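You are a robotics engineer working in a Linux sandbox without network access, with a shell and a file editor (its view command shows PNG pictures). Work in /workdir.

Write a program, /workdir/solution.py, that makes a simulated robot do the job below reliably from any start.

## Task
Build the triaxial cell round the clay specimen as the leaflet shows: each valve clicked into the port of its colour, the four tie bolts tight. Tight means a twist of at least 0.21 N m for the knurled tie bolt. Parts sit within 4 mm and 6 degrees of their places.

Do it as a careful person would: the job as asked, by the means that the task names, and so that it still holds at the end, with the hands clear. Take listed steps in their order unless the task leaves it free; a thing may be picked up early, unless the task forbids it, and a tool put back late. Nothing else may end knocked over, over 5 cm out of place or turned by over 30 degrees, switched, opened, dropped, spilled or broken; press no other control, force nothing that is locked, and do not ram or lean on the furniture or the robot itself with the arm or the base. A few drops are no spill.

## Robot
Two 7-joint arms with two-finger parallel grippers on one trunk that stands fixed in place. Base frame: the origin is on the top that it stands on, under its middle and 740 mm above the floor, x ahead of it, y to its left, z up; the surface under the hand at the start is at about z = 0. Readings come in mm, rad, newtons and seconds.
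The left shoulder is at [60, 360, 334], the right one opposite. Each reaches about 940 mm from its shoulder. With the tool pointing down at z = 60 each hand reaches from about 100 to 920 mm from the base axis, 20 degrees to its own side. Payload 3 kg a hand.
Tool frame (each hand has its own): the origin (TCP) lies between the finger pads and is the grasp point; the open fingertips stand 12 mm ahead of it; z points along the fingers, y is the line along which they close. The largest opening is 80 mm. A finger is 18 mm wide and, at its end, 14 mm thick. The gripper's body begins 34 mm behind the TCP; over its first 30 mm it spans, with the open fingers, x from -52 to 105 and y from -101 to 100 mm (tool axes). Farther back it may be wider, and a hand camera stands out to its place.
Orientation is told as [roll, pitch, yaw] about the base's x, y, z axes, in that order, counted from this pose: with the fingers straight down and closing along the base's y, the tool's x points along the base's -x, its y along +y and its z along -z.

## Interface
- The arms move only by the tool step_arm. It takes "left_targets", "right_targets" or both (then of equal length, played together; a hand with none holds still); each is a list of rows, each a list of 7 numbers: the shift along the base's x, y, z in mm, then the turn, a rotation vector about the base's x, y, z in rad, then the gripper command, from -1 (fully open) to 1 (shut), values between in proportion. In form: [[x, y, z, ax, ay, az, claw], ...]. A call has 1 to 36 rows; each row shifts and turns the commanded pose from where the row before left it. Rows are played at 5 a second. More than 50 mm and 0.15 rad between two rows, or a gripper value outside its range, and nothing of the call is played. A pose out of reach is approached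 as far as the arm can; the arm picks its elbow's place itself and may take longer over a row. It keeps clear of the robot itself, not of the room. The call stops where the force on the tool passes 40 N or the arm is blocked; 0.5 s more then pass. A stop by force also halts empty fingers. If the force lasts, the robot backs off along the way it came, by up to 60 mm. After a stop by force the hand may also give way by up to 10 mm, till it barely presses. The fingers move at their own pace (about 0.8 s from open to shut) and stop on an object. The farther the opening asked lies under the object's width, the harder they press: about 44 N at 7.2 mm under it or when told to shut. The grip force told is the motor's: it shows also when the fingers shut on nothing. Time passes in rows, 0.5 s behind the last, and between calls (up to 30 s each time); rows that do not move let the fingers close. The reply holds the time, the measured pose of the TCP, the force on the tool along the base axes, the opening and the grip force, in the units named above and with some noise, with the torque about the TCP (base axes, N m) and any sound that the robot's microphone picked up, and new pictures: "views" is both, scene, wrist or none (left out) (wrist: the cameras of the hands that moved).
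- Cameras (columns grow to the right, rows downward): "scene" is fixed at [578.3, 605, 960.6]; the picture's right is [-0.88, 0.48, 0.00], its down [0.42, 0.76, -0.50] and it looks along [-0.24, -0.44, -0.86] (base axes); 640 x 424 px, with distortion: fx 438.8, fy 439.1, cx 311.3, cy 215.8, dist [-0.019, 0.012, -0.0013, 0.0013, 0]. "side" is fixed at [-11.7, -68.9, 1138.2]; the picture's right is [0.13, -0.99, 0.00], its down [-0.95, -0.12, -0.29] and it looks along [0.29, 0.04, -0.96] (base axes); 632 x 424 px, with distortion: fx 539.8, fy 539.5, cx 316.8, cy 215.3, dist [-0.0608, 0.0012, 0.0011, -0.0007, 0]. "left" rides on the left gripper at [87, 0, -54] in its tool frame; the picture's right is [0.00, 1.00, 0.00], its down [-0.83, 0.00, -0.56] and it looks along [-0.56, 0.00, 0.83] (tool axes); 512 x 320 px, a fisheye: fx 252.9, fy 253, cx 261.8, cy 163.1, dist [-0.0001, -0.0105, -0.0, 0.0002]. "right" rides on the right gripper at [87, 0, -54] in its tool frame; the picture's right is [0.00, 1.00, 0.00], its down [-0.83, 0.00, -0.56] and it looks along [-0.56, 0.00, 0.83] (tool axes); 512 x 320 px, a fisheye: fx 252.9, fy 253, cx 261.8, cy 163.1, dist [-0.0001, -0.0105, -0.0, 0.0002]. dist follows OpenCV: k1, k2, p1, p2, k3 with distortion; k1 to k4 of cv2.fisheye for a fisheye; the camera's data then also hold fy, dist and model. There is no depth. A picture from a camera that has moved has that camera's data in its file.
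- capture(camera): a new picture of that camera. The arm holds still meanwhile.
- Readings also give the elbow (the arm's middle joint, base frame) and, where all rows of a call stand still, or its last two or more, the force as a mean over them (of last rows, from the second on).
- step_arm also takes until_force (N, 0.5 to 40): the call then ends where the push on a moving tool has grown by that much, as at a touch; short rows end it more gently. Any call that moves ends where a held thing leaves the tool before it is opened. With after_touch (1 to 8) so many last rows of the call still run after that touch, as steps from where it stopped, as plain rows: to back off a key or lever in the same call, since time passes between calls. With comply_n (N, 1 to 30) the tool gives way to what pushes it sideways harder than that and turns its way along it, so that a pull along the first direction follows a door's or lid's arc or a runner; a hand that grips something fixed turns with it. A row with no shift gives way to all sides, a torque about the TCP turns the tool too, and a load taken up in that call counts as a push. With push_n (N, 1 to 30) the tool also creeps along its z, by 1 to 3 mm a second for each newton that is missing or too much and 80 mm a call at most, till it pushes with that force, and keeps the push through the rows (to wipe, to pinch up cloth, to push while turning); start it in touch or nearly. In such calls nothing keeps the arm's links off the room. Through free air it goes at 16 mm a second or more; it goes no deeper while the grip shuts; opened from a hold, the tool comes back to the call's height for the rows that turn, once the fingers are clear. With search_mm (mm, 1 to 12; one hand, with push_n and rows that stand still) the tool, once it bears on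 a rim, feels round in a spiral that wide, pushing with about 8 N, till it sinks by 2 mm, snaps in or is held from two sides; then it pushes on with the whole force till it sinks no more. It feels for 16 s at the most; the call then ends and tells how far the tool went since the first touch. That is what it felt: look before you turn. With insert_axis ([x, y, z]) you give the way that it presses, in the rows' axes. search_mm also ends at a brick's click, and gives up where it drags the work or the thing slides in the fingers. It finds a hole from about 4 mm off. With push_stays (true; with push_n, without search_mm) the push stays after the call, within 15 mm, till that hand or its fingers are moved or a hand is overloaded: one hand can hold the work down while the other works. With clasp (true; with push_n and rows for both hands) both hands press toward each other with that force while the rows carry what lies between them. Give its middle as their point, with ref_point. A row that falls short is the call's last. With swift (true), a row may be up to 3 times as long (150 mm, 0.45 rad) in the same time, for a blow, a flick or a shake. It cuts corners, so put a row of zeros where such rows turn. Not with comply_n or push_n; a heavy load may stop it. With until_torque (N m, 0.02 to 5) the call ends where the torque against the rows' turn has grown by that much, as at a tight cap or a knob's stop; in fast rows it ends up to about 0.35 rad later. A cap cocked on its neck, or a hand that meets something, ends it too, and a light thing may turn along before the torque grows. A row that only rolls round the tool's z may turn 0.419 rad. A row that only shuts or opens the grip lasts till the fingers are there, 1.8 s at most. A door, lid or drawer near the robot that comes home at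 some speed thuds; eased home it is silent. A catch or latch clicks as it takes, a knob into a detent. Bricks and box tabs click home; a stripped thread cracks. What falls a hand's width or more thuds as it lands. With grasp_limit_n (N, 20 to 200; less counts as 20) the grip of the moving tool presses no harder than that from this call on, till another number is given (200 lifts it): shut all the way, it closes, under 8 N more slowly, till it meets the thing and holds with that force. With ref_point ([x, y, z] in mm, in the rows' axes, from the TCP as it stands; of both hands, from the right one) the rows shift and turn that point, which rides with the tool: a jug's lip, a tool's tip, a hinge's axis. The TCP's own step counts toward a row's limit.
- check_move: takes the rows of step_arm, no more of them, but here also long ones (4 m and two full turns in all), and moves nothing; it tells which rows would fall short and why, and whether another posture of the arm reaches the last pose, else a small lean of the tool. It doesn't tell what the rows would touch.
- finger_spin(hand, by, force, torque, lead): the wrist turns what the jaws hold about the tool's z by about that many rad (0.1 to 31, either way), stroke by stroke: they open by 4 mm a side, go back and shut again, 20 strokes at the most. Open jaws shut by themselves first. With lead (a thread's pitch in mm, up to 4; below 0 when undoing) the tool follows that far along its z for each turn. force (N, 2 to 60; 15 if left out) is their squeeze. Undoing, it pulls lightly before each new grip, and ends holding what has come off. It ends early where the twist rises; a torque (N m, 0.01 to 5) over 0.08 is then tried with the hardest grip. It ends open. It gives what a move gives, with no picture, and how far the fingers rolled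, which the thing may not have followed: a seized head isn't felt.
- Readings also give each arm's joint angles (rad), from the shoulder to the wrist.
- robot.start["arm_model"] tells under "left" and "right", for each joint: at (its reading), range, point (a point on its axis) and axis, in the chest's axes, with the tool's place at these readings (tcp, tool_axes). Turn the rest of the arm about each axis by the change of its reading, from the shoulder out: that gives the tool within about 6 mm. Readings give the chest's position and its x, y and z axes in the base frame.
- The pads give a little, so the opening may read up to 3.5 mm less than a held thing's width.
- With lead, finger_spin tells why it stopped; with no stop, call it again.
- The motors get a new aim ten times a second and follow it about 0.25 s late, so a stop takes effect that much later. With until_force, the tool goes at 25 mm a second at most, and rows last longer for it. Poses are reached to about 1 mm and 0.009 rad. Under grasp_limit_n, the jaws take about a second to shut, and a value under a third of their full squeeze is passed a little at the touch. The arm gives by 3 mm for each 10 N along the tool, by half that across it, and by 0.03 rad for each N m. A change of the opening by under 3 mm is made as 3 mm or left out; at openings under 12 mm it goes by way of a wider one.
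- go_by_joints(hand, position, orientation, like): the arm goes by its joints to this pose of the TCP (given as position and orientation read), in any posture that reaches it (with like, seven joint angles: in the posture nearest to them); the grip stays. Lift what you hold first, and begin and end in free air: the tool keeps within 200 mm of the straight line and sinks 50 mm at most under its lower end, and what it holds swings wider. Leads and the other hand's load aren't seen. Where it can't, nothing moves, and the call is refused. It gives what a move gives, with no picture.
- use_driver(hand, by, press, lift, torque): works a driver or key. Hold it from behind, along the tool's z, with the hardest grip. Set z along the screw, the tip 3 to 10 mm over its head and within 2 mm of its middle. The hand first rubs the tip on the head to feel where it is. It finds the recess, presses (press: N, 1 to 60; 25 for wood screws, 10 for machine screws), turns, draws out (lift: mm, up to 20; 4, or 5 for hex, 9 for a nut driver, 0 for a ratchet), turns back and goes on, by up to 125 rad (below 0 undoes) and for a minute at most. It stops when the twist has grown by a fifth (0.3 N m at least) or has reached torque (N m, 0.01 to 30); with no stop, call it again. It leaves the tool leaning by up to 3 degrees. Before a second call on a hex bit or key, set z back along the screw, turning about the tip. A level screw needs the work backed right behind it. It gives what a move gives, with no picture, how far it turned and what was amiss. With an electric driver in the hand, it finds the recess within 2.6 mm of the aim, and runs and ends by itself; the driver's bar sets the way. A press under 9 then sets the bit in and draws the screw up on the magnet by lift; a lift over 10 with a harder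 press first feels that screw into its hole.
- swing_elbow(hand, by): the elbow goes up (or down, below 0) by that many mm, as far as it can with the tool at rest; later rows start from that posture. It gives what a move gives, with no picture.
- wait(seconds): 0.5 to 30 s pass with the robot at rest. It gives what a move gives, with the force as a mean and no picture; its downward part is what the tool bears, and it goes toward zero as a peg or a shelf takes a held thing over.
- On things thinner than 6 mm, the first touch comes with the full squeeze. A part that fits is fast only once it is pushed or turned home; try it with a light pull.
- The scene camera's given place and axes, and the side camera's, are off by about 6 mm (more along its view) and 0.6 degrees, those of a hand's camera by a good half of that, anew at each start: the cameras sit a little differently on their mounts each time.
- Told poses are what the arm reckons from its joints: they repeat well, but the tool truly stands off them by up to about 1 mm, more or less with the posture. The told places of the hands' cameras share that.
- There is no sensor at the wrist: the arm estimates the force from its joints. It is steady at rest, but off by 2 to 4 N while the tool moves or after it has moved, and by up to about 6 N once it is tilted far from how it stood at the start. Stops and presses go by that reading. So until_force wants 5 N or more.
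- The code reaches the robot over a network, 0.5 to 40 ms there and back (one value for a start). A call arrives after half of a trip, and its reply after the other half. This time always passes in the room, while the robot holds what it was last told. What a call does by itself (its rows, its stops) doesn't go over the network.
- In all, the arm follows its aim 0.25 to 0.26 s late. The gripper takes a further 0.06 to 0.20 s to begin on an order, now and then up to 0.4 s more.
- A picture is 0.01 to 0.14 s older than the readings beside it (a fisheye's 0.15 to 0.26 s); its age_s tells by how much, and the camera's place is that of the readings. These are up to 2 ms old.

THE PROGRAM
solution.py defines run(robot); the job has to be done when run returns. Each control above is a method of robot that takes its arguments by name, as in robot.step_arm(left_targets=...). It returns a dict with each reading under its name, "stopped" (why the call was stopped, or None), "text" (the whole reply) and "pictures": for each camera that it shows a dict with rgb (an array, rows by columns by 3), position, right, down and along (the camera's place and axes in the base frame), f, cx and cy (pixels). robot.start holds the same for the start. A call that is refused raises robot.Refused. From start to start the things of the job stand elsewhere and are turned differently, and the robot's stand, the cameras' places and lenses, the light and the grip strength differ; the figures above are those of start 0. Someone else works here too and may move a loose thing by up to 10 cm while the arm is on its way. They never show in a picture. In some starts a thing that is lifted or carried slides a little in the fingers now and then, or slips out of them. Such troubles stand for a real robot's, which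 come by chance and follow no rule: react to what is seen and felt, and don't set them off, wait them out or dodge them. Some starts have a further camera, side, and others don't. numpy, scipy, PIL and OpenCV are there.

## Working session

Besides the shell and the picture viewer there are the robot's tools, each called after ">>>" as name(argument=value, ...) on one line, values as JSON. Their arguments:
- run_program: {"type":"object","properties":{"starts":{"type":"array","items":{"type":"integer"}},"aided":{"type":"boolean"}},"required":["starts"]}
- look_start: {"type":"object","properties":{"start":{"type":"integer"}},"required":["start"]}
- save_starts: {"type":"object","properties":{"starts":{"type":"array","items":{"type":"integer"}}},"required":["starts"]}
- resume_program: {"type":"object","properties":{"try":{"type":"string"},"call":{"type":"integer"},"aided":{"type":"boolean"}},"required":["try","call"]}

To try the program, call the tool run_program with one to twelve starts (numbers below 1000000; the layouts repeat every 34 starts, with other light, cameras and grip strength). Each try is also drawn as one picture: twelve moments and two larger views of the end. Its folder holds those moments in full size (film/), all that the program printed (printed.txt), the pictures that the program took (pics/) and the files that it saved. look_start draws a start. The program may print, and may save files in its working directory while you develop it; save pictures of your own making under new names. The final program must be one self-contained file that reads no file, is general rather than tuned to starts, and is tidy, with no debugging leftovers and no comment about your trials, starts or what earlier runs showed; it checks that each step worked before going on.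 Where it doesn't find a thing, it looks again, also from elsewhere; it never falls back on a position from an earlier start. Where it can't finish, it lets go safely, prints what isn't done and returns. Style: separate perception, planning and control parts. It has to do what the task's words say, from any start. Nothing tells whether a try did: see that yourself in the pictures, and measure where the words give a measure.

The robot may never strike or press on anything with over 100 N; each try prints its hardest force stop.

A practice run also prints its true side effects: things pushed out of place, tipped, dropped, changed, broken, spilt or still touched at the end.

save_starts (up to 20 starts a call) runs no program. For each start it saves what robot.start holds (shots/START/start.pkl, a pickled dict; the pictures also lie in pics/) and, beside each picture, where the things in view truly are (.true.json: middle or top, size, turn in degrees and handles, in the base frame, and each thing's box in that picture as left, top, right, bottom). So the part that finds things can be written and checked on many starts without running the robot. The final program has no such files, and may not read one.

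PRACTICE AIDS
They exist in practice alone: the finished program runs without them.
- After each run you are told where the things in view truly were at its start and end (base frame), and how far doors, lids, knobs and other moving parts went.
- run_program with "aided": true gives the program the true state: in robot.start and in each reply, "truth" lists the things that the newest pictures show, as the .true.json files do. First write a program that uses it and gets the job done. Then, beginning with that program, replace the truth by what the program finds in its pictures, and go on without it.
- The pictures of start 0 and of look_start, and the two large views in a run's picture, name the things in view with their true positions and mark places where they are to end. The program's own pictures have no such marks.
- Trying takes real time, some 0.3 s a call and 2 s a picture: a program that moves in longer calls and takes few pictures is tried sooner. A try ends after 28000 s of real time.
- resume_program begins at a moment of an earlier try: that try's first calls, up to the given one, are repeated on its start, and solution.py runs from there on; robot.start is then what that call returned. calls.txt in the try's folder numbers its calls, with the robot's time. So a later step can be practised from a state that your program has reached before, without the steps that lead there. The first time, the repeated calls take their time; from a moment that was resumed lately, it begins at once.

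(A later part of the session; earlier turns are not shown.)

>>> run_program(starts=[35,36,73,74,42,62,65,66,67,72,41,48], aided=true)

```text
start 35: the program ran to its end; ended at 1271 s after 764 calls; force stops 0; side effects: none; picture: runs/060_start35/film.png
truly, at the start (base frame, mm): cell base middle [405.0, 182.0, 22.0], turned 5.0 degrees; porous stone middle [255.0, 380.0, 20.0], turned -90.0 degrees; porous stone middle [255.0, 310.0, 20.0], turned -90.0 degrees; clay specimen middle [216.0, 586.0, 38.0], turned -108.0 degrees; specimen top cap middle [223.0, 132.0, 11.0], turned -169.0 degrees; seal ring middle [255.0, 475.0, 20.0], turned -90.0 degrees; clear chamber middle [471.0, 467.0, 70.0], turned -9.0 degrees; top plate middle [370.0, -3.0, 23.0], turned -78.0 degrees; loading piston middle [319.0, -148.0, 64.0], turned -90.0 degrees; piston anvil middle [302.0, -270.0, 11.0], turned 90.0 degrees; red valve middle [153.0, 126.0, 9.0], turned 64.0 degrees; blue valve middle [167.0, 295.0, 9.0], turned 114.0 degrees; green valve middle [231.0, -169.0, 9.0], turned -79.0 degrees; yellow valve middle [188.0, -111.0, 9.0], turned -132.0 degrees; knurled tie bolt middle [369.0, -148.0, 102.0], turned -90.0 degrees; knurled tie bolt middle [419.0, -148.0, 102.0], turned -90.0 degrees
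truly, at the end (base frame, mm): cell base middle [405.0, 182.0, 22.0], turned 5.0 degrees; clay specimen middle [403.0, 205.0, 88.0], turned 132.0 degrees; seal ring middle [403.0, 206.0, 25.0], turned -15.0 degrees; clear chamber middle [403.0, 206.0, 97.0], turned -53.0 degrees; top plate middle [402.0, 206.0, 184.0], turned -85.0 degrees; loading piston middle [319.0, -148.0, 64.0], turned -90.0 degrees; piston anvil middle [302.0, -270.0, 11.0], turned 90.0 degrees; red valve middle [354.0, 109.0, 35.0], turned 180.0 degrees; blue valve middle [392.0, 112.0, 35.0], turned -163.0 degrees; green valve middle [430.0, 116.0, 35.0], turned 141.0 degrees; yellow valve middle [468.0, 119.0, 35.0], turned 145.0 degrees; knurled tie bolt middle [369.0, -148.0, 102.0], turned -90.0 degrees; knurled tie bolt middle [420.0, -150.0, 102.0], turned -90.0 degrees; knurled tie bolt middle [363.0, 158.0, 114.0], turned 7.0 degrees; knurled tie bolt middle [519.0, -148.0, 102.0], turned -90.0 degrees

start 36: the program did not end by itself; ended at 120 s after 70 calls; force stops 0; side effects: none; picture: runs/060_start36/film.png
truly, at the start (base frame, mm): cell base middle [331.0, 38.0, 22.0], turned -89.0 degrees; porous stone middle [206.0, 259.0, 20.0], turned -98.0 degrees; porous stone middle [196.0, 190.0, 20.0], turned -98.0 degrees; clay specimen middle [360.0, 388.0, 38.0], turned 140.0 degrees; specimen top cap middle [409.0, 174.0, 11.0], turned 46.0 degrees; seal ring middle [219.0, 353.0, 20.0], turned -98.0 degrees; clear chamber middle [428.0, 276.0, 70.0], turned -2.0 degrees; top plate middle [390.0, -138.0, 23.0], turned -85.0 degrees; loading piston middle [316.0, -396.0, 64.0], turned -86.0 degrees; piston anvil middle [421.0, -291.0,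 11.0], turned -123.0 degrees; red valve middle [180.0, 7.0, 9.0], turned -126.0 degrees; blue valve middle [489.0, -2.0, 9.0], turned -41.0 degrees; green valve middle [505.0, -257.0, 9.0], turned -57.0 degrees; yellow valve middle [489.0, -160.0, 9.0], turned 171.0 degrees; knurled tie bolt middle [366.0, -393.0, 102.0], turned -86.0 degrees; knurled tie bolt middle [415.0, -390.0, 102.0], turned -86.0 degrees
truly, at the end (base frame, mm): cell base middle [331.0, 38.0, 22.0], turned -89.0 degrees; porous stone middle [206.0, 259.0, 20.0], turned -98.0 degrees; porous stone middle [196.0, 190.0, 20.0], turned -98.0 degrees; clay specimen middle [360.0, 388.0, 38.0], turned 140.0 degrees; specimen top cap middle [409.0, 174.0, 11.0], turned 46.0 degrees; seal ring middle [219.0, 353.0, 20.0], turned -98.0 degrees; clear chamber middle [428.0, 276.0, 70.0], turned -2.0 degrees; top plate middle [390.0, -138.0, 23.0], turned -85.0 degrees; loading piston middle [316.0, -396.0, 64.0], turned -86.0 degrees; piston anvil middle [421.0, -291.0, 11.0], turned -123.0 degrees; red valve middle [180.0, 7.0, 9.0], turned -126.0 degrees; blue valve middle [489.0, -2.0, 9.0], turned -41.0 degrees; green valve middle [505.0, -257.0, 9.0], turned -57.0 degrees; yellow valve middle [489.0, -160.0, 9.0], turned 171.0 degrees; knurled tie bolt middle [366.0, -393.0, 102.0], turned -86.0 degrees; knurled tie bolt middle [415.0, -390.0, 102.0], turned -86.0 degrees

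start 73: the program ran to its end; ended at 1839 s after 1126 calls; force stops 1, the hardest at 40 N; side effects: none; picture: runs/060_start73/film.png
truly, at the start (base frame, mm): cell base middle [314.0, 40.0, 22.0], turned -95.0 degrees; porous stone middle [263.0, 315.0, 20.0], turned -81.0 degrees; porous stone middle [274.0, 246.0, 20.0], turned -81.0 degrees; clay specimen middle [141.0, 85.0, 38.0], turned -120.0 degrees; specimen top cap middle [548.0, 409.0, 11.0], turned 173.0 degrees; seal ring middle [249.0, 409.0, 20.0], turned -81.0 degrees; clear chamber middle [452.0, 335.0, 70.0], turned 107.0 degrees; top plate middle [430.0, -163.0, 23.0], turned 0.0 degrees; loading piston middle [238.0, -354.0, 64.0], turned -85.0 degrees; piston anvil middle [339.0, -109.0, 11.0], turned -30.0 degrees; red valve middle [212.0, -201.0, 9.0], turned 135.0 degrees; blue valve middle [496.0, 7.0, 9.0], turned 101.0 degrees; green valve middle [295.0, -166.0, 9.0], turned 25.0 degrees; yellow valve middle [165.0, -284.0, 9.0], turned -166.0 degrees; knurled tie bolt middle [288.0, -350.0, 102.0], turned -85.0 degrees; knurled tie bolt middle [338.0, -346.0, 102.0], turned -85.0 degrees
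truly, at the end (base frame, mm): cell base middle [314.0, 41.0, 22.0], turned -95.0 degrees; porous stone middle [338.0, 39.0, 47.0], turned 24.0 degrees; clay specimen middle [337.0, 39.0, 88.0], turned 151.0 degrees; seal ring middle [337.0, 39.0, 25.0], turned -36.0 degrees; clear chamber middle [337.0, 40.0, 97.0], turned 133.0 degrees; top plate middle [338.0, 39.0, 184.0], turned 4.0 degrees; loading piston middle [238.0, -354.0, 64.0], turned -85.0 degrees; piston anvil middle [339.0, -109.0, 11.0], turned -30.0 degrees; red valve middle [251.0, 104.0, 35.0], turned -45.0 degrees; blue valve middle [247.0, 66.0, 35.0], turned -104.0 degrees; green valve middle [244.0, 28.0, 36.0], turned -150.0 degrees; yellow valve middle [241.0, -9.0, 35.0], turned 176.0 degrees; knurled tie bolt middle [161.0, 72.0, 9.0], turned -1.0 degrees; knurled tie bolt middle [338.0, -346.0, 102.0], turned -85.0 degrees; knurled tie bolt middle [387.0, -342.0, 102.0], turned -85.0 degrees; knurled tie bolt middle [437.0, -338.0, 102.0], turned -85.0 degrees

start 74: the program ran to its end; ended at 2055 s after 1316 calls; force stops 0; side effects: none; picture: runs/060_start74/film.png
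truly, at the start (base frame, mm): cell base middle [295.0, 110.0, 22.0], turned 88.0 degrees; porous stone middle [278.0, 365.0, 20.0], turned -84.0 degrees; porous stone middle [286.0, 295.0, 20.0], turned -84.0 degrees; clay specimen middle [140.0, 267.0, 38.0], turned 75.0 degrees; specimen top cap middle [464.0, 459.0, 11.0], turned -76.0 degrees; seal ring middle [269.0, 459.0, 20.0], turned -84.0 degrees; clear chamber middle [431.0, 279.0, 70.0], turned -149.0 degrees; top plate middle [386.0, -78.0, 23.0], turned 175.0 degrees; loading piston middle [329.0, -319.0, 64.0], turned -67.0 degrees; piston anvil middle [471.0, 36.0, 11.0], turned 10.0 degrees; red valve middle [232.0, -209.0, 9.0], turned -109.0 degrees; blue valve middle [487.0, 133.0, 9.0], turned -110.0 degrees; green valve middle [147.0, -60.0, 9.0], turned 165.0 degrees; yellow valve middle [486.0, -127.0, 9.0], turned 71.0 degrees; knurled tie bolt middle [375.0, -300.0, 102.0], turned -67.0 degrees; knurled tie bolt middle [421.0, -281.0, 102.0], turned -67.0 degrees
truly, at the end (base frame, mm): cell base middle [294.0, 109.0, 22.0], turned 87.0 degrees; porous stone middle [270.0, 111.0, 47.0], turned -25.0 degrees; clay specimen middle [270.0, 111.0, 88.0], turned 74.0 degrees; seal ring middle [270.0, 110.0, 24.0], turned -55.0 degrees; clear chamber middle [270.0, 110.0, 97.0], turned 179.0 degrees; top plate middle [270.0, 111.0, 184.0], turned -94.0 degrees; loading piston middle [270.0, 111.0, 206.0], turned -21.0 degrees; piston anvil middle [270.0, 111.0, 262.0], turned -50.0 degrees; red valve middle [358.0, 48.0, 35.0], turned 135.0 degrees; blue valve middle [361.0, 86.0, 35.0], turned 166.0 degrees; green valve middle [363.0, 124.0, 35.0], turned -165.0 degrees; yellow valve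 middle [365.0, 162.0, 35.0], turned 179.0 degrees; knurled tie bolt middle [229.0, 157.0, 107.0], turned -37.0 degrees; knurled tie bolt middle [223.0, 69.0, 107.0], turned 26.0 degrees; knurled tie bolt middle [316.0, 152.0, 107.0], turned 61.0 degrees; knurled tie bolt middle [311.0, 64.0, 107.0], turned 21.0 degrees

start 42: the program ran to its end; ended at 1984 s after 1281 calls; force stops 0; side effects: none; picture: runs/060_start42/film.png
truly, at the start (base frame, mm): cell base middle [337.0, -152.0, 22.0], turned 10.0 degrees; porous stone middle [186.0, 96.0, 20.0], turned -106.0 degrees; porous stone middle [167.0, 28.0, 20.0], turned -106.0 degrees; clay specimen middle [478.0, -49.0, 38.0], turned 78.0 degrees; specimen top cap middle [324.0, 9.0, 11.0], turned -120.0 degrees; seal ring middle [212.0, 187.0, 20.0], turned -106.0 degrees; clear chamber middle [435.0, 183.0, 70.0], turned -12.0 degrees; top plate middle [435.0, -341.0, 23.0], turned 97.0 degrees; loading piston middle [251.0, -513.0, 64.0], turned -91.0 degrees; piston anvil middle [272.0, -615.0, 11.0], turned 156.0 degrees; red valve middle [304.0, -454.0, 9.0], turned -99.0 degrees; blue valve middle [192.0, -150.0, 9.0], turned -169.0 degrees; green valve middle [181.0, -214.0, 9.0], turned -166.0 degrees; yellow valve middle [319.0, -389.0, 9.0], turned -6.0 degrees; knurled tie bolt middle [301.0, -514.0, 102.0], turned -91.0 degrees; knurled tie bolt middle [351.0, -514.0, 102.0], turned -91.0 degrees
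truly, at the end (base frame, mm): cell base middle [335.0, -148.0, 22.0], turned 8.0 degrees; seal ring middle [332.0, -125.0, 24.0], turned -48.0 degrees; clear chamber middle [333.0, -125.0, 97.0], turned 31.0 degrees; top plate middle [332.0, -124.0, 184.0], turned 98.0 degrees; loading piston middle [332.0, -124.0, 206.0], turned 58.0 degrees; piston anvil middle [331.0, -124.0, 263.0], turned -159.0 degrees; red valve middle [288.0, -223.0, 35.0], turned -49.0 degrees; knurled tie bolt middle [370.0, -75.0, 107.0], turned 73.0 degrees; knurled tie bolt middle [295.0, -174.0, 107.0], turned -151.0 degrees; knurled tie bolt middle [382.0, -162.0, 107.0], turned 12.0 degrees; knurled tie bolt middle [283.0, -87.0, 107.0], turned -121.0 degrees

start 62: the program ran to its end; ended at 2209 s after 1408 calls; force stops 0; side effects: none; picture: runs/060_start62/film.png
truly, at the start (base frame, mm): cell base middle [253.0, 69.0, 22.0], turned 4.0 degrees; porous stone middle [336.0, 312.0, 20.0], turned -101.0 degrees; porous stone middle [322.0, 243.0, 20.0], turned -101.0 degrees; clay specimen middle [410.0, 130.0, 38.0], turned 143.0 degrees; specimen top cap middle [446.0, 53.0, 11.0], turned -131.0 degrees; seal ring middle [354.0, 405.0, 20.0], turned -101.0 degrees; clear chamber middle [519.0, 383.0, 70.0], turned 89.0 degrees; top plate middle [448.0, -67.0, 23.0], turned -93.0 degrees; loading piston middle [363.0, -325.0, 64.0], turned -105.0 degrees; piston anvil middle [540.0, -227.0, 11.0], turned -155.0 degrees; red valve middle [152.0, -191.0, 9.0], turned -177.0 degrees; blue valve middle [205.0, -203.0, 9.0], turned -11.0 degrees; green valve middle [491.0, -168.0, 9.0], turned -29.0 degrees; yellow valve middle [472.0, -237.0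, 9.0], turned -16.0 degrees; knurled tie bolt middle [411.0, -338.0, 102.0], turned -105.0 degrees; knurled tie bolt middle [460.0, -351.0, 102.0], turned -105.0 degrees
truly, at the end (base frame, mm): cell base middle [253.0, 70.0, 22.0], turned 3.0 degrees; seal ring middle [252.0, 93.0, 24.0], turned -177.0 degrees; clear chamber middle [251.0, 94.0, 97.0], turned -153.0 degrees; top plate middle [252.0, 93.0, 184.0], turned -87.0 degrees; loading piston middle [462.0, 113.0, 6.0], turned -60.0 degrees; piston anvil middle [540.0, -227.0, 11.0], turned -155.0 degrees; red valve middle [199.0, -1.0, 35.0], turned -152.0 degrees; blue valve middle [237.0, 1.0, 35.0], turned 163.0 degrees; green valve middle [275.0, 3.0, 36.0], turned 134.0 degrees; yellow valve middle [313.0, 4.0, 35.0], turned -125.0 degrees; knurled tie bolt middle [294.0, 140.0, 107.0], turned 56.0 degrees; knurled tie bolt middle [298.0, 52.0, 107.0], turned 54.0 degrees; knurled tie bolt middle [210.0, 48.0, 107.0], turned 25.0 degrees; knurled tie bolt middle [206.0, 136.0, 107.0], turned 53.0 degrees

start 65: the program ran to its end; ended at 907 s after 518 calls; force stops 0; side effects: wj seal is still touched; picture: runs/060_start65/film.png
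truly, at the start (base frame, mm): cell base middle [342.0, 120.0, 22.0], turned -93.0 degrees; porous stone middle [193.0, 330.0, 20.0], turned -85.0 degrees; porous stone middle [199.0, 260.0, 20.0], turned -85.0 degrees; clay specimen middle [353.0, 253.0, 38.0], turned 68.0 degrees; specimen top cap middle [333.0, 454.0, 11.0], turned -41.0 degrees; seal ring middle [186.0, 425.0, 20.0], turned -85.0 degrees; clear chamber middle [436.0, 495.0, 70.0], turned 90.0 degrees; top plate middle [397.0, -44.0, 23.0], turned 103.0 degrees; loading piston middle [310.0, -303.0, 64.0], turned -94.0 degrees; piston anvil middle [206.0, -347.0, 11.0], turned 127.0 degrees; red valve middle [478.0, 67.0, 9.0], turned 85.0 degrees; blue valve middle [456.0, -136.0, 9.0], turned 57.0 degrees; green valve middle [416.0, -180.0, 9.0], turned -82.0 degrees; yellow valve middle [288.0, -206.0, 9.0], turned -172.0 degrees; knurled tie bolt middle [359.0, -307.0, 102.0], turned -94.0 degrees; knurled tie bolt middle [409.0, -310.0, 102.0], turned -94.0 degrees
truly, at the end (base frame, mm): cell base middle [342.0, 120.0, 22.0], turned -93.0 degrees; porous stone middle [193.0, 334.0, 20.0], turned -85.0 degrees; porous stone middle [199.0, 264.0, 20.0], turned -85.0 degrees; clay specimen middle [353.0, 253.0, 38.0], turned 68.0 degrees; specimen top cap middle [333.0, 454.0, 11.0], turned -41.0 degrees; seal ring middle [184.0, 425.0, 85.0], turned -88.0 degrees; clear chamber middle [436.0, 495.0, 70.0], turned 90.0 degrees; top plate middle [397.0, -44.0, 23.0], turned 103.0 degrees; loading piston middle [310.0, -303.0, 64.0], turned -94.0 degrees; piston anvil middle [206.0, -347.0, 11.0], turned 127.0 degrees; red valve middle [277.0, 180.0, 35.0], turned -15.0 degrees; blue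 valve middle [275.0, 142.0, 35.0], turned -120.0 degrees; green valve middle [273.0, 104.0, 35.0], turned -94.0 degrees; yellow valve middle [272.0, 66.0, 35.0], turned -160.0 degrees; knurled tie bolt middle [359.0, -307.0, 102.0], turned -94.0 degrees; knurled tie bolt middle [409.0, -310.0, 102.0], turned -94.0 degrees

start 66: the program ran to its end; ended at 2663 s after 1721 calls; force stops 0; side effects: none; picture: runs/060_start66/film.png
truly, at the start (base frame, mm): cell base middle [399.0, 160.0, 22.0], turned 7.0 degrees; porous stone middle [218.0, 405.0, 20.0], turned -101.0 degrees; porous stone middle [205.0, 336.0, 20.0], turned -101.0 degrees; clay specimen middle [273.0, 127.0, 38.0], turned 169.0 degrees; specimen top cap middle [375.0, 363.0, 11.0], turned 21.0 degrees; seal ring middle [237.0, 498.0, 20.0], turned -101.0 degrees; clear chamber middle [399.0, 518.0, 70.0], turned 32.0 degrees; top plate middle [375.0, -41.0, 23.0], turned -98.0 degrees; loading piston middle [361.0, -185.0, 64.0], turned -105.0 degrees; piston anvil middle [51.0, -188.0, 11.0], turned 85.0 degrees; red valve middle [163.0, 87.0, 9.0], turned 164.0 degrees; blue valve middle [202.0, 145.0, 9.0], turned -114.0 degrees; green valve middle [592.0, -195.0, 9.0], turned -71.0 degrees; yellow valve middle [556.0, -150.0, 9.0], turned 68.0 degrees; knurled tie bolt middle [410.0, -198.0, 102.0], turned -105.0 degrees; knurled tie bolt middle [458.0, -211.0, 102.0], turned -105.0 degrees
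truly, at the end (base frame, mm): cell base middle [398.0, 162.0, 22.0], turned 5.0 degrees; porous stone middle [396.0, 187.0, 47.0], turned -88.0 degrees; clay specimen middle [395.0, 186.0, 88.0], turned 168.0 degrees; seal ring middle [395.0, 186.0, 24.0], turned 33.0 degrees; clear chamber middle [396.0, 185.0, 97.0], turned -14.0 degrees; top plate middle [396.0, 185.0, 184.0], turned -85.0 degrees; loading piston middle [395.0, 185.0, 206.0], turned -60.0 degrees; piston anvil middle [494.0, 191.0, 11.0], turned 54.0 degrees; red valve middle [347.0, 89.0, 35.0], turned -137.0 degrees; blue valve middle [385.0, 92.0, 35.0], turned -134.0 degrees; green valve middle [423.0, 96.0, 35.0], turned -146.0 degrees; yellow valve middle [461.0, 99.0, 35.0], turned 150.0 degrees; knurled tie bolt middle [348.0, 226.0, 107.0], turned -86.0 degrees; knurled tie bolt middle [435.0, 234.0, 107.0], turned -14.0 degrees; knurled tie bolt middle [444.0, 146.0, 107.0], turned -86.0 degrees; knurled tie bolt middle [356.0, 138.0, 107.0], turned 28.0 degrees

start 67: the program ran to its end; ended at 2045 s after 1294 calls; force stops 0; side effects: none; picture: runs/060_start67/film.png
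truly, at the start (base frame, mm): cell base middle [364.0, 168.0, 22.0], turned -91.0 degrees; porous stone middle [260.0, 419.0, 20.0], turned -89.0 degrees; porous stone middle [261.0, 349.0, 20.0], turned -89.0 degrees; clay specimen middle [364.0, 305.0, 38.0], turned 38.0 degrees; specimen top cap middle [116.0, 200.0, 11.0], turned 61.0 degrees; seal ring middle [259.0, 514.0, 20.0], turned -89.0 degrees; clear chamber middle [432.0, 521.0, 70.0], turned 55.0 degrees; top plate middle [395.0, -2.0, 23.0], turned 2.0 degrees; loading piston middle [176.0, -248.0, 64.0], turned -79.0 degrees; piston anvil middle [171.0, 87.0, 11.0], turned 85.0 degrees; red valve middle [337.0, -122.0, 9.0], turned -63.0 degrees; blue valve middle [211.0, 193.0, 9.0], turned 158.0 degrees; green valve middle [495.0, -157.0, 9.0], turned -37.0 degrees; yellow valve middle [140.0, -116.0, 9.0], turned -65.0 degrees; knurled tie bolt middle [225.0, -238.0, 102.0], turned -79.0 degrees; knurled tie bolt middle [274.0, -228.0, 102.0], turned -79.0 degrees
truly, at the end (base frame, mm): cell base middle [364.0, 169.0, 22.0], turned -93.0 degrees; porous stone middle [387.0, 166.0, 129.0], turned -46.0 degrees; clay specimen middle [387.0, 167.0, 88.0], turned 37.0 degrees; seal ring middle [388.0, 167.0, 24.0], turned -16.0 degrees; clear chamber middle [388.0, 167.0, 97.0], turned 39.0 degrees; top plate middle [388.0, 167.0, 184.0], turned -3.0 degrees; loading piston middle [389.0, 167.0, 206.0], turned -48.0 degrees; piston anvil middle [389.0, 167.0, 262.0], turned 10.0 degrees; red valve middle [299.0, 229.0, 35.0], turned 127.0 degrees; blue valve middle [297.0, 191.0, 35.0], turned -106.0 degrees; green valve middle [295.0, 153.0, 35.0], turned 104.0 degrees; yellow valve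 middle [293.0, 115.0, 35.0], turned -170.0 degrees; knurled tie bolt middle [346.0, 213.0, 107.0], turned -11.0 degrees; knurled tie bolt middle [430.0, 121.0, 107.0], turned -17.0 degrees; knurled tie bolt middle [434.0, 209.0, 107.0], turned -47.0 degrees; knurled tie bolt middle [342.0, 126.0, 107.0], turned -101.0 degrees

start 72: the simulator could not run this start; take another

start 41: the program ran to its end; ended at 2247 s after 1420 calls; force stops 0; side effects: none; picture: runs/060_start41/film.png
truly, at the start (base frame, mm): cell base middle [408.0, 158.0, 22.0], turned -77.0 degrees; porous stone middle [282.0, 405.0, 20.0], turned -81.0 degrees; porous stone middle [294.0, 335.0, 20.0], turned -81.0 degrees; clay specimen middle [179.0, 351.0, 38.0], turned 8.0 degrees; specimen top cap middle [431.0, 555.0, 11.0], turned 160.0 degrees; seal ring middle [267.0, 498.0, 20.0], turned -81.0 degrees; clear chamber middle [455.0, 367.0, 70.0], turned -156.0 degrees; top plate middle [410.0, -50.0, 23.0], turned -99.0 degrees; loading piston middle [207.0, -235.0, 64.0], turned -105.0 degrees; piston anvil middle [418.0, -164.0, 11.0], turned 86.0 degrees; red valve middle [210.0, 253.0, 9.0], turned 139.0 degrees; blue valve middle [264.0, 193.0, 9.0], turned 130.0 degrees; green valve middle [481.0, -278.0, 9.0], turned -117.0 degrees; yellow valve middle [531.0, -101.0, 9.0], turned -61.0 degrees; knurled tie bolt middle [256.0, -248.0, 102.0], turned -105.0 degrees; knurled tie bolt middle [304.0, -260.0, 102.0], turned -105.0 degrees
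truly, at the end (base frame, mm): cell base middle [405.0, 159.0, 22.0], turned -80.0 degrees; porous stone middle [430.0, 164.0, 47.0], turned 22.0 degrees; clay specimen middle [428.0, 164.0, 88.0], turned 178.0 degrees; seal ring middle [428.0, 164.0, 24.0], turned 95.0 degrees; clear chamber middle [428.0, 164.0, 97.0], turned 155.0 degrees; top plate middle [428.0, 164.0, 184.0], turned -80.0 degrees; loading piston middle [428.0, 164.0, 206.0], turned -46.0 degrees; piston anvil middle [428.0, 165.0, 263.0], turned 131.0 degrees; red valve middle [328.0, 203.0, 35.0], turned -61.0 degrees; blue valve middle [335.0, 166.0, 35.0], turned -107.0 degrees; green valve middle [342.0, 129.0, 35.0], turned -63.0 degrees; yellow valve middle [349.0, 91.0, 35.0], turned 168.0 degrees; knurled tie bolt middle [464.0, 215.0, 107.0], turned -90.0 degrees; knurled tie bolt middle [394.0, 113.0, 107.0], turned -108.0 degrees; knurled tie bolt middle [378.0, 199.0, 107.0], turned -106.0 degrees; knurled tie bolt middle [480.0, 128.0, 107.0], turned 88.0 degrees

start 48: the program ran to its end; ended at 2336 s after 1480 calls; force stops 0; side effects: none; picture: runs/060_start48/film.png
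truly, at the start (base frame, mm): cell base middle [327.0, 165.0, 22.0], turned -97.0 degrees; porous stone middle [259.0, 429.0, 20.0], turned -71.0 degrees; porous stone middle [282.0, 363.0, 20.0], turned -71.0 degrees; clay specimen middle [417.0, 314.0, 38.0], turned -91.0 degrees; specimen top cap middle [480.0, 58.0, 11.0], turned 62.0 degrees; seal ring middle [228.0, 519.0, 20.0], turned -71.0 degrees; clear chamber middle [503.0, 484.0, 70.0], turned -129.0 degrees; top plate middle [403.0, -99.0, 23.0], turned -7.0 degrees; loading piston middle [161.0, -231.0, 64.0], turned -107.0 degrees; piston anvil middle [163.0, 140.0, 11.0], turned 69.0 degrees; red valve middle [222.0, -26.0, 9.0], turned 142.0 degrees; blue valve middle [309.0, 24.0, 9.0], turned -5.0 degrees; green valve middle [158.0, 92.0, 9.0], turned 163.0 degrees; yellow valve middle [500.0, 124.0, 9.0], turned -21.0 degrees; knurled tie bolt middle [209.0, -245.0, 102.0], turned -107.0 degrees; knurled tie bolt middle [257.0, -259.0, 102.0], turned -107.0 degrees
truly, at the end (base frame, mm): cell base middle [328.0, 165.0, 22.0], turned -100.0 degrees; clay specimen middle [351.0, 161.0, 88.0], turned -124.0 degrees; seal ring middle [352.0, 161.0, 24.0], turned -14.0 degrees; clear chamber middle [352.0, 160.0, 97.0], turned -162.0 degrees; top plate middle [352.0, 161.0, 184.0], turned -11.0 degrees; loading piston middle [353.0, 161.0, 206.0], turned -109.0 degrees; piston anvil middle [353.0, 162.0, 262.0], turned 114.0 degrees; red valve middle [271.0, 233.0, 36.0], turned 61.0 degrees; blue valve middle [265.0, 196.0, 36.0], turned 27.0 degrees; green valve middle [258.0, 159.0, 35.0], turned 56.0 degrees; yellow valve middle [252.0, 121.0, 35.0], turned 123.0 degrees; knurled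 tie bolt middle [388.0, 110.0, 107.0], turned -62.0 degrees; knurled tie bolt middle [403.0, 197.0, 107.0], turned -83.0 degrees; knurled tie bolt middle [301.0, 125.0, 107.0], turned -70.0 degrees; knurled tie bolt middle [316.0, 212.0, 107.0], turned -57.0 degrees
```

```bash
cd /workdir && cat dev/sum.sh; N=14 W=190 dev/sum.sh 060 2>&1 | cut -c1-200 | head -150
```

```text
#!/bin/bash
for d in /workdir/runs/$1_start${2:-*}; do echo "--- $(basename $d) $(grep -E '\] real' $d/log.txt)"; grep -E '>> |Error|Budget' $d/log.txt | sed 's/; the commanded pose.*//; s/Trouble: //; s/ >> / /' | cut -c1-${W:-130} | head -${N:-14}; done
--- 060_start35 [1270.2] real 1957 cpu 225
[1162.4] the right hand was stopped: stopped in row 5 (right hand): the held thing left the tool
[1230.3] no hand has room at the bolt 2.
[1241.0] no hand has room at the bolt 2.
[1247.1] no hand has room at the bolt 2.
[1253.3] no hand has room at the bolt 2.
[1259.8] no hand has room at the bolt 2.
[1259.8] Stopped: no hand has room at the bolt 2. Not done: bolt 2, bolt 3, bolt 4, tightening, piston, anvil
--- 060_start36 
--- 060_start41 [2245.6] real 3478 cpu 246
[2234.6] The cell is built.
--- 060_start42 [1982.7] real 3204 cpu 182
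[1848.4] the piston is not where it was.
[1976.6] The cell is built.
--- 060_start48 [2334.3] real 3516 cpu 240
[ 875.2] the jaws shut to 0 mm on the cap.
[2320.6] The cell is built.
--- 060_start62 [2207.9] real 3607 cpu 243
[ 783.1] the left hand was stopped: stopped in row 4 (left hand): the force on the tool changed by as much as was asked
[1904.6] the piston does not reach the cap's recess.
[1936.2] the piston does not reach the cap's recess.
[1963.8] the piston does not reach the cap's recess.
[1992.6] the piston does not reach the cap's recess.
[2039.1] the piston does not reach the cap's recess.
[2078.7] the piston does not reach the cap's recess.
[2078.7] Stopped: the piston does not reach the cap's recess. Not done: piston, anvil
--- 060_start65 [ 905.6] real 1607 cpu 182
[ 533.8] the valve yellow has left the hand.
[ 779.9] the left hand was stopped: stopped in row 6 (left hand): the force on the tool changed by as much as was asked
[ 800.8] the left hand was stopped: stopped in row 6 (left hand): the force on the tool changed by as much as was asked
[ 831.8] the left hand was stopped: stopped in row 6 (left hand): the force on the tool changed by as much as was asked
[ 846.7] the left hand does not get there.
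[ 871.9] the left hand does not get there.
[ 896.5] the left hand does not get there.
[ 896.5] Stopped: the left hand does not get there. Not done: ring, stone 1, specimen, stone 2, cap, chamber, plate, bolt 1, bolt 2, bolt 3, bolt 4, tightening, piston, anvil
[ 899.5] the left hand does not get there.
[ 902.5] the left hand does not get there.
[ 905.6] the left hand does not get there.
[ 905.6] The arms could not be taken back to their places of rest.
--- 060_start66 [2662.1] real 4041 cpu 277
[1260.7] the left hand was stopped: stopped in row 5 (left hand): the held thing left the tool
[1404.5] the right hand was stopped: stopped in row 5 (right hand): the held thing left the tool
[2604.5] the anvil does not find its way in.
[2652.2] The cell is built.
--- 060_start67 [2044.5] real 3255 cpu 198
[ 858.0] the jaws shut to 0 mm on the plate.
[2036.7] The cell is built.
--- 060_start72 
[ 140.9] the left arm does not take the planned posture.
--- 060_start73 [1838.1] real 2917 cpu 233
[ 194.7] the right hand was stopped: stopped in row 4 (right hand): the held thing left the tool
[ 295.6] the left hand was stopped: stopped in row 4 (left hand): the held thing left the tool
[1125.3] the left arm was stopped on its way: stopped (left hand): the held thing left the tool
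[1638.7] the bolt 1 does not find its way in.
[1672.9] the bolt 1 sticks in the plate.
[1692.5] the bolt 1 meets nothing beside its hole.
[1710.3] the bolt 1 meets nothing beside its hole.
[1727.1] the bolt 1 meets nothing beside its hole.
[1743.9] the bolt 1 meets nothing beside its hole.
[1743.9] Stopped: the bolt 1 meets nothing beside its hole. Not done: bolt 1, bolt 2, bolt 3, bolt 4, tightening, piston, anvil
--- 060_start74 [2054.2] real 3165 cpu 212
[2046.3] The cell is built.
```

```bash
cd /workdir && cat src/k_steps.py
```

```text
# Where each stacked part's underside comes to rest, and the height that it must clear to get there.
SEATS = {"ring": (22.0, 44), "stone 1": (44.0, 44), "specimen": (50.4, 50.4), "stone 2": (126.4, 126.4),
         "cap": (132.8, 132.8), "chamber": (27.0, 154), "plate": (161.0, 167)}
PLATE_TOP = SEATS["plate"][0] + PLATE_FACE
BUSH_TOP = 207.0
VALVE_SEAT = 12.0
THREAD_START, NEARLY_HOME, THREAD_END = 19.3, 12.7, 11.5
LEAD = 1.25 / (2 * np.pi)
FIRST_TURN, LAST_PULL, AT_ONCE = 1.2, 0.7, 0.6
PISTON_SEAT = 148.5
ANVIL_SOCKET = 11.5
PATIENCE = 6000.0


class Builder(Workshop):
    """The steps of the leaflet."""

    def __init__(self, robot):
        super().__init__(robot)
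        self.snug = set()
        self.attempt = 0

    # ---- setting a part on the cell ----

    def refit(self, view, name):
        """The pose of a part of the cell, brought up to date if there is a view."""
        if view:
            self.locate(view, self.landmark)
            if self.landmark == "plate":
                base = measure([self.of(view, "base")], "base", self.things["base"], vec(1, 1, 0, 0, 0, 0.01), reach=3)
                if base.quality > 0.7 and base.seen > 60:
                    self.things["base"] = base.pose
        return self.things[name]

    def seat_on(self, name, height, point=(0, 0, 0)):
        """A seat is a function from a view, or None, to a point and the direction up from it."""
        return lambda view: (vec(self.refit(view, name)(point)[:2], height), EZ)

    def setting_plan(self, arm, name, held, seat, depth):
        """A plan for setting a held part on its seat, from well above what lies depth above that; or None."""
        beneath = [part for part in ["base"] + self.fitted if kind_of(part) not in ("valve", "bolt")]
        yaw = self.things["base"].yaw if name == "plate" else None
        options = setting_options(held, seat(None)[0], depth + 35, yaw, FIRST_TURN if name in BOLTS else 0.0)
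        return self.best_plan([arm], options, beneath + [name], GRIPS[kind_of(name)].width)

    def fetch(self, name, seat, depth):
        """Gets a part into a hand that has room to set it on its seat; returns that arm."""
        grip = GRIPS[kind_of(name)]
        holds = {arm: arm.held if arm.load == name and arm.grip.use == "fit" else
                 Pose.tool([0, grip.offset, grip.height]).inverse() for arm in self.arms}
        self.able = [arm for arm in self.arms if self.setting_plan(arm, name, holds[arm], seat, depth)] or self.arms
        return self.take(name)

    def bring(self, arm, seat, depth):
        """Carries the load to above its seat, and returns the tool pose that sets it there."""
        for _ in range(3):
            plan = self.setting_plan(arm, arm.load, arm.held, seat, depth)
            if plan is None:
                raise Trouble(f"the {arm.hand} hand has no room to fit the {arm.load}")
            self.enter(plan)
            tool = self.aim(arm, plan.option.way[-2], seat)
            change = plan.option.way[-2].twist_to(tool)
            if norm(change[:3]) < 12 and norm(change[3:]) < 0.2:
                return tool
        raise Trouble(f"the {arm.load} does not come to its place")

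    def aim(self, arm, tool, seat):
        """Corrects a tool pose for setting the load on its seat, by a picture of both."""
        view = self.rig.look(arm)
        self.check_load(arm, view)
        point, axis = seat(view)
        return aligned(tool, arm.held, point, axis, self.things["base"].yaw if arm.load == "plate" else None)

    def hover(self, arm, seat, depth):
        """Brings the load to just above what lies depth above its seat; returns the seated tool pose."""
        first = self.bring(arm, seat, depth)
        self.approach(arm, first, first.R @ arm.held.axis, depth + 8)
        tool = self.aim(arm, first, seat)
        if norm(tool.p - first.p) > 12:
            raise Trouble(f"the {arm.load} or its place has moved")
        return tool

    def dab(self, arm, tool, sink, pivot=0.0, proof=None):
        """Dabs round an opening with the load's end until that sinks in; returns how far off it went in.

        At the tool pose the end is thought to be level with the opening's rim.  Once in, it sinks
        freely by sink.  With a pivot, the load is not shifted but swung about a point that far up it.
        A proof is a test of being in, for where the rim's height is in doubt.
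        """
        end, axes = tool(arm.held.p), axes_at(tool, arm.held)
        spread = vec(0.7 + norm(arm.held.p) / 250, 1.2 if pivot else 0.7) * (1 + self.attempt / 3)
        rim, touches, up = -0.5, [], axes[2]
        for _ in range(25):
            offset = likeliest_spot([t[:2] for t in touches if t[2] > rim - sink / 2], spread) @ axes[:2]
            trial = swung(tool, end + pivot * up, end, offset) if pivot else tool.shifted(offset)
            above = trial.shifted((rim + (3 if touches else 6.5)) * up)
            if pivot:
                arm.glide(above, 40)
            arm.settle(above, 0.5, pivot)
            self.lower(arm, trial.shifted((rim - sink - 1) * up), along=pivot)
            touch = axes @ (arm.pose(arm.held.p) - end)
            sunk = touch[2] < rim - sink / 2
            if ((sunk or not touches) and proof()) if proof else sunk:
                return touch[:2] @ axes[:2]
            rim = max(rim, touch[2])
            touches.append(touch)
            arm.glide(arm.pose.shifted((rim + 3 - dot(arm.pose(arm.held.p) - end, up)) * up), 20)
        raise Trouble(f"the {arm.load} does not find its way in")

    def thread(self, arm, seat, depth, sink):
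        """Feeds the load's end into an opening that lies depth above its seat; returns the seated tool pose."""
        tool = self.hover(arm, seat, depth)
        return tool.shifted(self.dab(arm, tool.shifted(depth * tool.R @ arm.held.axis), sink))

    def gauge(self, arm, tool, doubt):
        """Learns by a touch how far a rod hangs out of the fingers; returns by how much more than was thought.

        At the tool pose its end is thought, to within doubt, to rest on a face.
        """
        arm.glide(tool.shifted(doubt * EZ), 30)
        more = self.lower(arm, tool, 7, beyond=doubt) + 0.5
        if more < 2 - doubt:
            raise Trouble(f"the {arm.load} meets nothing beside its hole")
        arm.held = arm.held.shifted(-more * arm.held.axis)
        arm.glide(arm.pose.shifted(4 * EZ), 20)
        return more

    def start_rod(self, arm, seat, depth, sink):
        """Starts a long rod into its hole in the plate and stands it straight; returns the seated tool pose.

        Where its end goes in tells how it hangs in the fingers.
        """
        tool = self.hover(arm, seat, depth + 6)
        point, up, closing = tool(arm.held.p), tool.R @ arm.held.axis, tool.R[:, 1]
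        inward = heading(bearing(self.things["plate"].p - point))
        tool = tool.shifted(self.gauge(arm, tool.shifted(depth * up + 11 * inward), 14) * up)
        offset = 0.8 * self.dab(arm, tool.shifted(depth * up), sink)
        aside = closing * dot(offset, closing)
        arm.held = tool.inverse() * swung(tool * arm.held, tool.p, point, aside - offset)
        tool = aligned(tool, arm.held, point + aside, up)
        arm.settle(tool.shifted(dot(arm.pose.p - tool.p, up) * up))
        return tool

    def press(self, arm, tool, most, is_home):
        """Pushes the load down by short steps until it is home or the push has grown by most; tells which."""
        unloaded = arm.force[2]
        for _ in range(14):
            if is_home() or arm.force[2] - unloaded > most or arm.shift(vec(0.6 * (tool.p - arm.pose.p)[:2], -1.8, 0, 0, 0), 10):
                break
        return is_home()

    def release(self, arm, height):
        """Lets go of a part that is fitted at that height."""
        name, pose = arm.load, self.let_go(arm)
        self.things[name] = Pose.flat(vec(pose.p[:2], height), pose.yaw)
        self.fitted.append(name)
        self.leave(arm)

    def inspect(self, name, arm, allowed):
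        """Makes sure that a part sits on the cell's axis; if not, it counts as not fitted.

        The first look is taken by the arm that has just set it there, if there is one.
        """
        view = arm and self.rig.look(arm)
        for yaw in (0.0, 2.1, None):
            if view:
                if name != "plate":
                    self.refit(view, name)
                fit = measure_around([self.of(view, name)], name, self.things[name])
                if fit.quality > look_of(name).least - 0.05:
                    break
            if yaw is None:
                self.fitted.remove(name)
                self.lost[name] = self.things[name]
                raise Trouble(f"the {name} is not on the cell")
            view = self.view_from(self.things[name].p, 260, yaw)
        self.things[name] = fit.pose
        marks = BOLT_HOLES if name == "plate" else np.zeros((1, 3))
        off = cdist(fit.pose(marks)[:, :2], self.things["base"](marks)[:, :2]).min(1).max()
        if off > min(allowed + 0.5 * self.attempt, 3.5):
            self.fitted.remove(name)
            raise Trouble(f"the {name} sits {off:.1f} mm off")

    # ---- the steps ----

    def fit_valve(self, name):
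        if name in self.fitted:
            return
        seat, depth = self.seat_on("base", VALVE_SEAT, PORTS[VALVES.index(name)]), DECK + 0.6 - VALVE_SEAT
        arm = self.fetch(name, seat, depth)
        self.rig.sounds.clear()
        tool = self.thread(arm, seat, depth, 2.9)
        if not self.press(arm, tool, 29, lambda: any("snap" in sound for sound in self.rig.sounds)):
            raise Trouble(f"the {name} does not click")
        self.release(arm, VALVE_SEAT)

    def fit_valves(self):
        """Fits the valves, each time the one that is easiest to grasp."""
        failures = {name: 0 for name in VALVES if name not in self.fitted}
        while failures:
            costs = {name: self.cost_of(name, self.things[name], arms=self.arms) for name in failures if name in self.things}
            name = min(failures, key=lambda name: 100 * failures[name] + min(costs.get(name, 50), 50))
            try:
                self.persist(self.fit_valve, name, attempts=3)
                del failures[name]
            except Trouble:
                failures[name] += 1
                self.empty_hands()
                if failures[name] == 3:
                    raise

    def stack(self, name):
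        arm = None
        if name not in self.fitted:
            height, clears = SEATS[name]
            let_go_at = SPIGOT_TOP + 0.7 if name == "ring" else height
            seat = self.seat_on("chamber" if name == "plate" else "base", let_go_at)
            arm = self.fetch(name, seat, clears - let_go_at)
            tool = self.hover(arm, seat, clears - let_go_at)
            # A part that only has to stand on a face may have slid in the fingers, and then touches it early.
            early = 8.0 if kind_of(name) in FACE_TO_FACE else 2.5
            for level in sorted({clears - let_go_at + 3.5, 12 if name == "chamber" else 3.5}, reverse=True):
                short = self.lower(arm, tool.shifted(level * EZ), 8 if level > 4 else 6, speed=25 if name == "chamber" else 8)
                if short > max(early - level, 3):
                    raise Trouble(f"something is in the way of the {name}")
                arm.settle(tool.shifted((level + max(short, 0)) * EZ), 0.5)
            if self.lower(arm, tool, beyond=0 if name == "ring" else 1.5) > early:
                raise Trouble(f"the {name} does not go down to its seat")
            self.release(arm, height)
        self.inspect(name, arm, 3.0 if name == "ring" else 2.0)

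    def bolt_seat(self, name):
        """The line from a bolt's threaded hole in the base through the plate's hole above it."""
        def seat(view):
            above = self.refit(view, "plate")(BOLT_HOLES + PLATE_FACE * EZ)
            thread = self.things["base"](BOLT_HOLES[BOLTS.index(name)] + THREAD_START * EZ)
            return thread, unit(above[norm(above - thread).argmin()] - thread)
        return seat

    def catch_thread(self, arm, tool):
        """Feels for the base's hole with a bolt that runs through the plate, and starts it in the thread.

        At the tool pose its end is thought to be level with the deck.  The grip is light, so that
        the bolt can give when the thread draws it in.
        """
        def is_fast():
            return arm.holds and arm.starts_thread(FIRST_TURN)

        arm.set_opening(0, 20)
        try:
            self.dab(arm, tool, DECK - THREAD_START - 0.3, PLATE_TOP - 5 - DECK, is_fast)
        except Trouble:
            if not is_fast():
                raise

    def insert_bolt(self, name):
        """Feeds a bolt through the plate and starts it in its thread."""
        if name in self.fitted:
            return
        seat, depth = self.bolt_seat(name), PLATE_TOP - THREAD_START
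        arm = self.fetch(name, seat, depth + 6)
        tool = self.start_rod(arm, seat, depth, 8.0)
        up = tool.R @ arm.held.axis
        for height in np.linspace(depth - 10, 10, 4)[1:]:
            if self.lower(arm, tool.shifted(height * up), 10, speed=25, along=depth - height) > 3:
                raise Trouble(f"the {name} sticks in the plate")
        self.catch_thread(arm, tool.shifted((DECK - THREAD_START) * up))
        arm.way_out = WayOut(arm.pose.p + HOVER * EZ, EZ)
        self.release(arm, THREAD_START - FIRST_TURN * LEAD)

    def head_of(self, name, view=None):
        """Where a bolt in the cell is to be gripped."""
        foot, up = self.bolt_seat(name)(view)
        return vec((foot + up * (PLATE_TOP - THREAD_START))[:2], self.things[name].p[2] + GRIPS["bolt"].height)

    def sink(self, name, by):
        """Notes that a bolt has gone down by that much."""
        bolt = self.things[name]
        self.things[name] = bolt.shifted(-min(by, bolt.p[2] - THREAD_END) * EZ)

    def strokes(self, name, angles):
        """Grips a bolt's head again and again; yields the arm and the angle that it may turn by each time."""
        grip, head = GRIPS["bolt"], self.head_of(name)
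        plan = self.best_plan(self.arms, winding_options(head, angles), [name])
        if plan is None:
            raise Trouble(f"no hand has room to turn the {name}")
        arm = self.enter(plan)
        aimed = plan.option.way[-2].shifted(self.head_of(name, self.rig.look(arm)) - head)

        def tool():
            return Pose(vec(aimed.p[:2], self.things[name].p[2] + grip.height), aimed.R)

        self.approach(arm, tool(), guarded=22)
        arm.way_out = WayOut(plan.option.way[-1].p, EZ)
        for _ in range(int(7 * np.pi / plan.option.note.angle) + 9):
            self.grasp(arm, name, Pose(tool().p - grip.height * EZ), grip)
            arm.load = None
            yield arm, plan.option.note.angle
            arm.set_opening(grip.release)
            arm.roll(-arm.rolled_since(aimed))
            arm.settle(tool())
        raise Trouble(f"the {name} turns and turns without getting tight")

    def take_hand_off(self, arm):
        arm.set_opening(arm.grip.release)
        self.leave(arm)

    def run_down(self, name):
        """Screws a bolt nearly home."""
        for arm, stroke in self.strokes(name, (4.4, 3.2, 2.0, 1.2)):
            to_go = (self.things[name].p[2] - NEARLY_HOME) / LEAD
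            stroke = np.clip(to_go, 0.3, stroke)
            arm.shift(vec(0, 0, -0.7, 0, 0, 0), 10)
            if arm.roll(stroke):
                raise Trouble(f"the {name} does not turn")
            self.sink(name, stroke * LEAD)
            if to_go - stroke < 0.3:
                return self.take_hand_off(arm)

    def draw_tight(self, name):
        """Turns a bolt until it resists two new grips at once, so that the fingers slip on it.

        That takes well over the twist asked for.  Returns the angle that it turned without resisting.
        """
        given, firm = 0.0, 0
        for arm, stroke in self.strokes(name, (2.0, 1.2) if name in self.snug else (3.8, 2.6, 2.0, 1.2)):
            turned, resisted = arm.wind(stroke - LAST_PULL, 0.12)
            if resisted:
                arm.roll(LAST_PULL, 0.12)
            self.sink(name, turned * LEAD)
            given, firm = given + turned, firm + 1 if resisted and turned < AT_ONCE else 0
            if firm == 2:
                self.snug.add(name)
                self.take_hand_off(arm)
                return given

    def tighten(self):
        """Runs the bolts down and draws them tight crosswise, round by round, until none gives any more."""
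        for name in BOLTS:
            self.persist(self.run_down, name, attempts=4)
        for _ in range(5):
            if max([self.persist(self.draw_tight, name, attempts=4) for name in BOLTS]) < 2 * AT_ONCE:
                return
        print("The bolts still gave a little in the last round.")

    def fit_piston(self, name):
        """Pushes the piston through the bush, in which it rubs, down into the cap's recess."""
        if name in self.fitted:
            return
        seat, depth = self.seat_on("plate", PISTON_SEAT), BUSH_TOP - PISTON_SEAT
        arm = self.fetch(name, seat, depth + 6)
        tool = self.start_rod(arm, seat, depth, 5.0)
        for height in (38, 20, 9):
            if arm.shift(vec(arm.way_to(tool.shifted(height * EZ), depth - height - 20), 0, 0, 0), 15):
                raise Trouble("the piston sticks in the bush")
        self.lower(arm, tool, 6, beyond=6, speed=5)
        if arm.pose.p[2] > tool.p[2] + 3:
            raise Trouble("the piston does not reach the cap's recess")
        self.release(arm, (arm.pose * arm.held).p[2])

    def fit_anvil(self, name):
        arm = None
        if name not in self.fitted:
            height = self.things["piston"].p[2] + TURNED["piston"][0][2] - ANVIL_SOCKET
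            seat = self.seat_on("plate", height)
            arm = self.fetch(name, seat, ANVIL_SOCKET)
            tool = self.thread(arm, seat, ANVIL_SOCKET, 5.5)
            self.press(arm, tool, 12, lambda: arm.pose.p[2] < tool.p[2] + 1.8)
            if arm.pose.p[2] > tool.p[2] + 3:
                raise Trouble("the anvil does not go down on the piston")
            self.release(arm, height)
        self.inspect(name, arm, 3.0)

    # ---- the whole ----

    def persist(self, step, *arguments, attempts=6):
        """Does a step; after a trouble it puts things right and tries again."""
        for self.attempt in range(attempts):
            try:
                if self.attempt:
                    self.recover()
                return step(*arguments)
            except Trouble as trouble:
                print(f"Trouble: {trouble}.")
                if self.attempt == attempts - 1 or self.rig.reply["clock"] > PATIENCE:
                    raise

    def empty_hands(self):
        """Gets the hands out of the work, and puts down on the table what they hold."""
        self.lost.clear()
        self.recover()
        for arm in self.arms:
            if arm.load:
                self.set_aside(arm)

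    def stand_back(self):
        self.empty_hands()
        for arm in self.arms:
            self.park(arm)

    def steps(self):
        """The leaflet's steps in their order, each with its title."""
        def tried(step, *arguments):
            return lambda: self.persist(step, *arguments)

        return [("finding the parts", tried(self.get_bearings)), ("valves", self.fit_valves),
                *[(name, tried(self.stack, name)) for name in SEATS],
                *[(name, tried(self.insert_bolt, name)) for name in BOLTS], ("tightening", self.tighten),
                ("piston", tried(self.fit_piston, "piston")), ("anvil", tried(self.fit_anvil, "anvil"))]


def run(robot):
    job = Builder(robot)
    steps = job.steps()
    try:
        while steps:
            steps[0][1]()
            steps.pop(0)
        print("The cell is built.")
    except Exception as error:
        print(f"Stopped: {error}. Not done:", ", ".join(title for title, _ in steps))
    try:
        job.persist(job.stand_back, attempts=3)
    except Trouble:
        print("The arms could not be taken back to their places of rest.")
```

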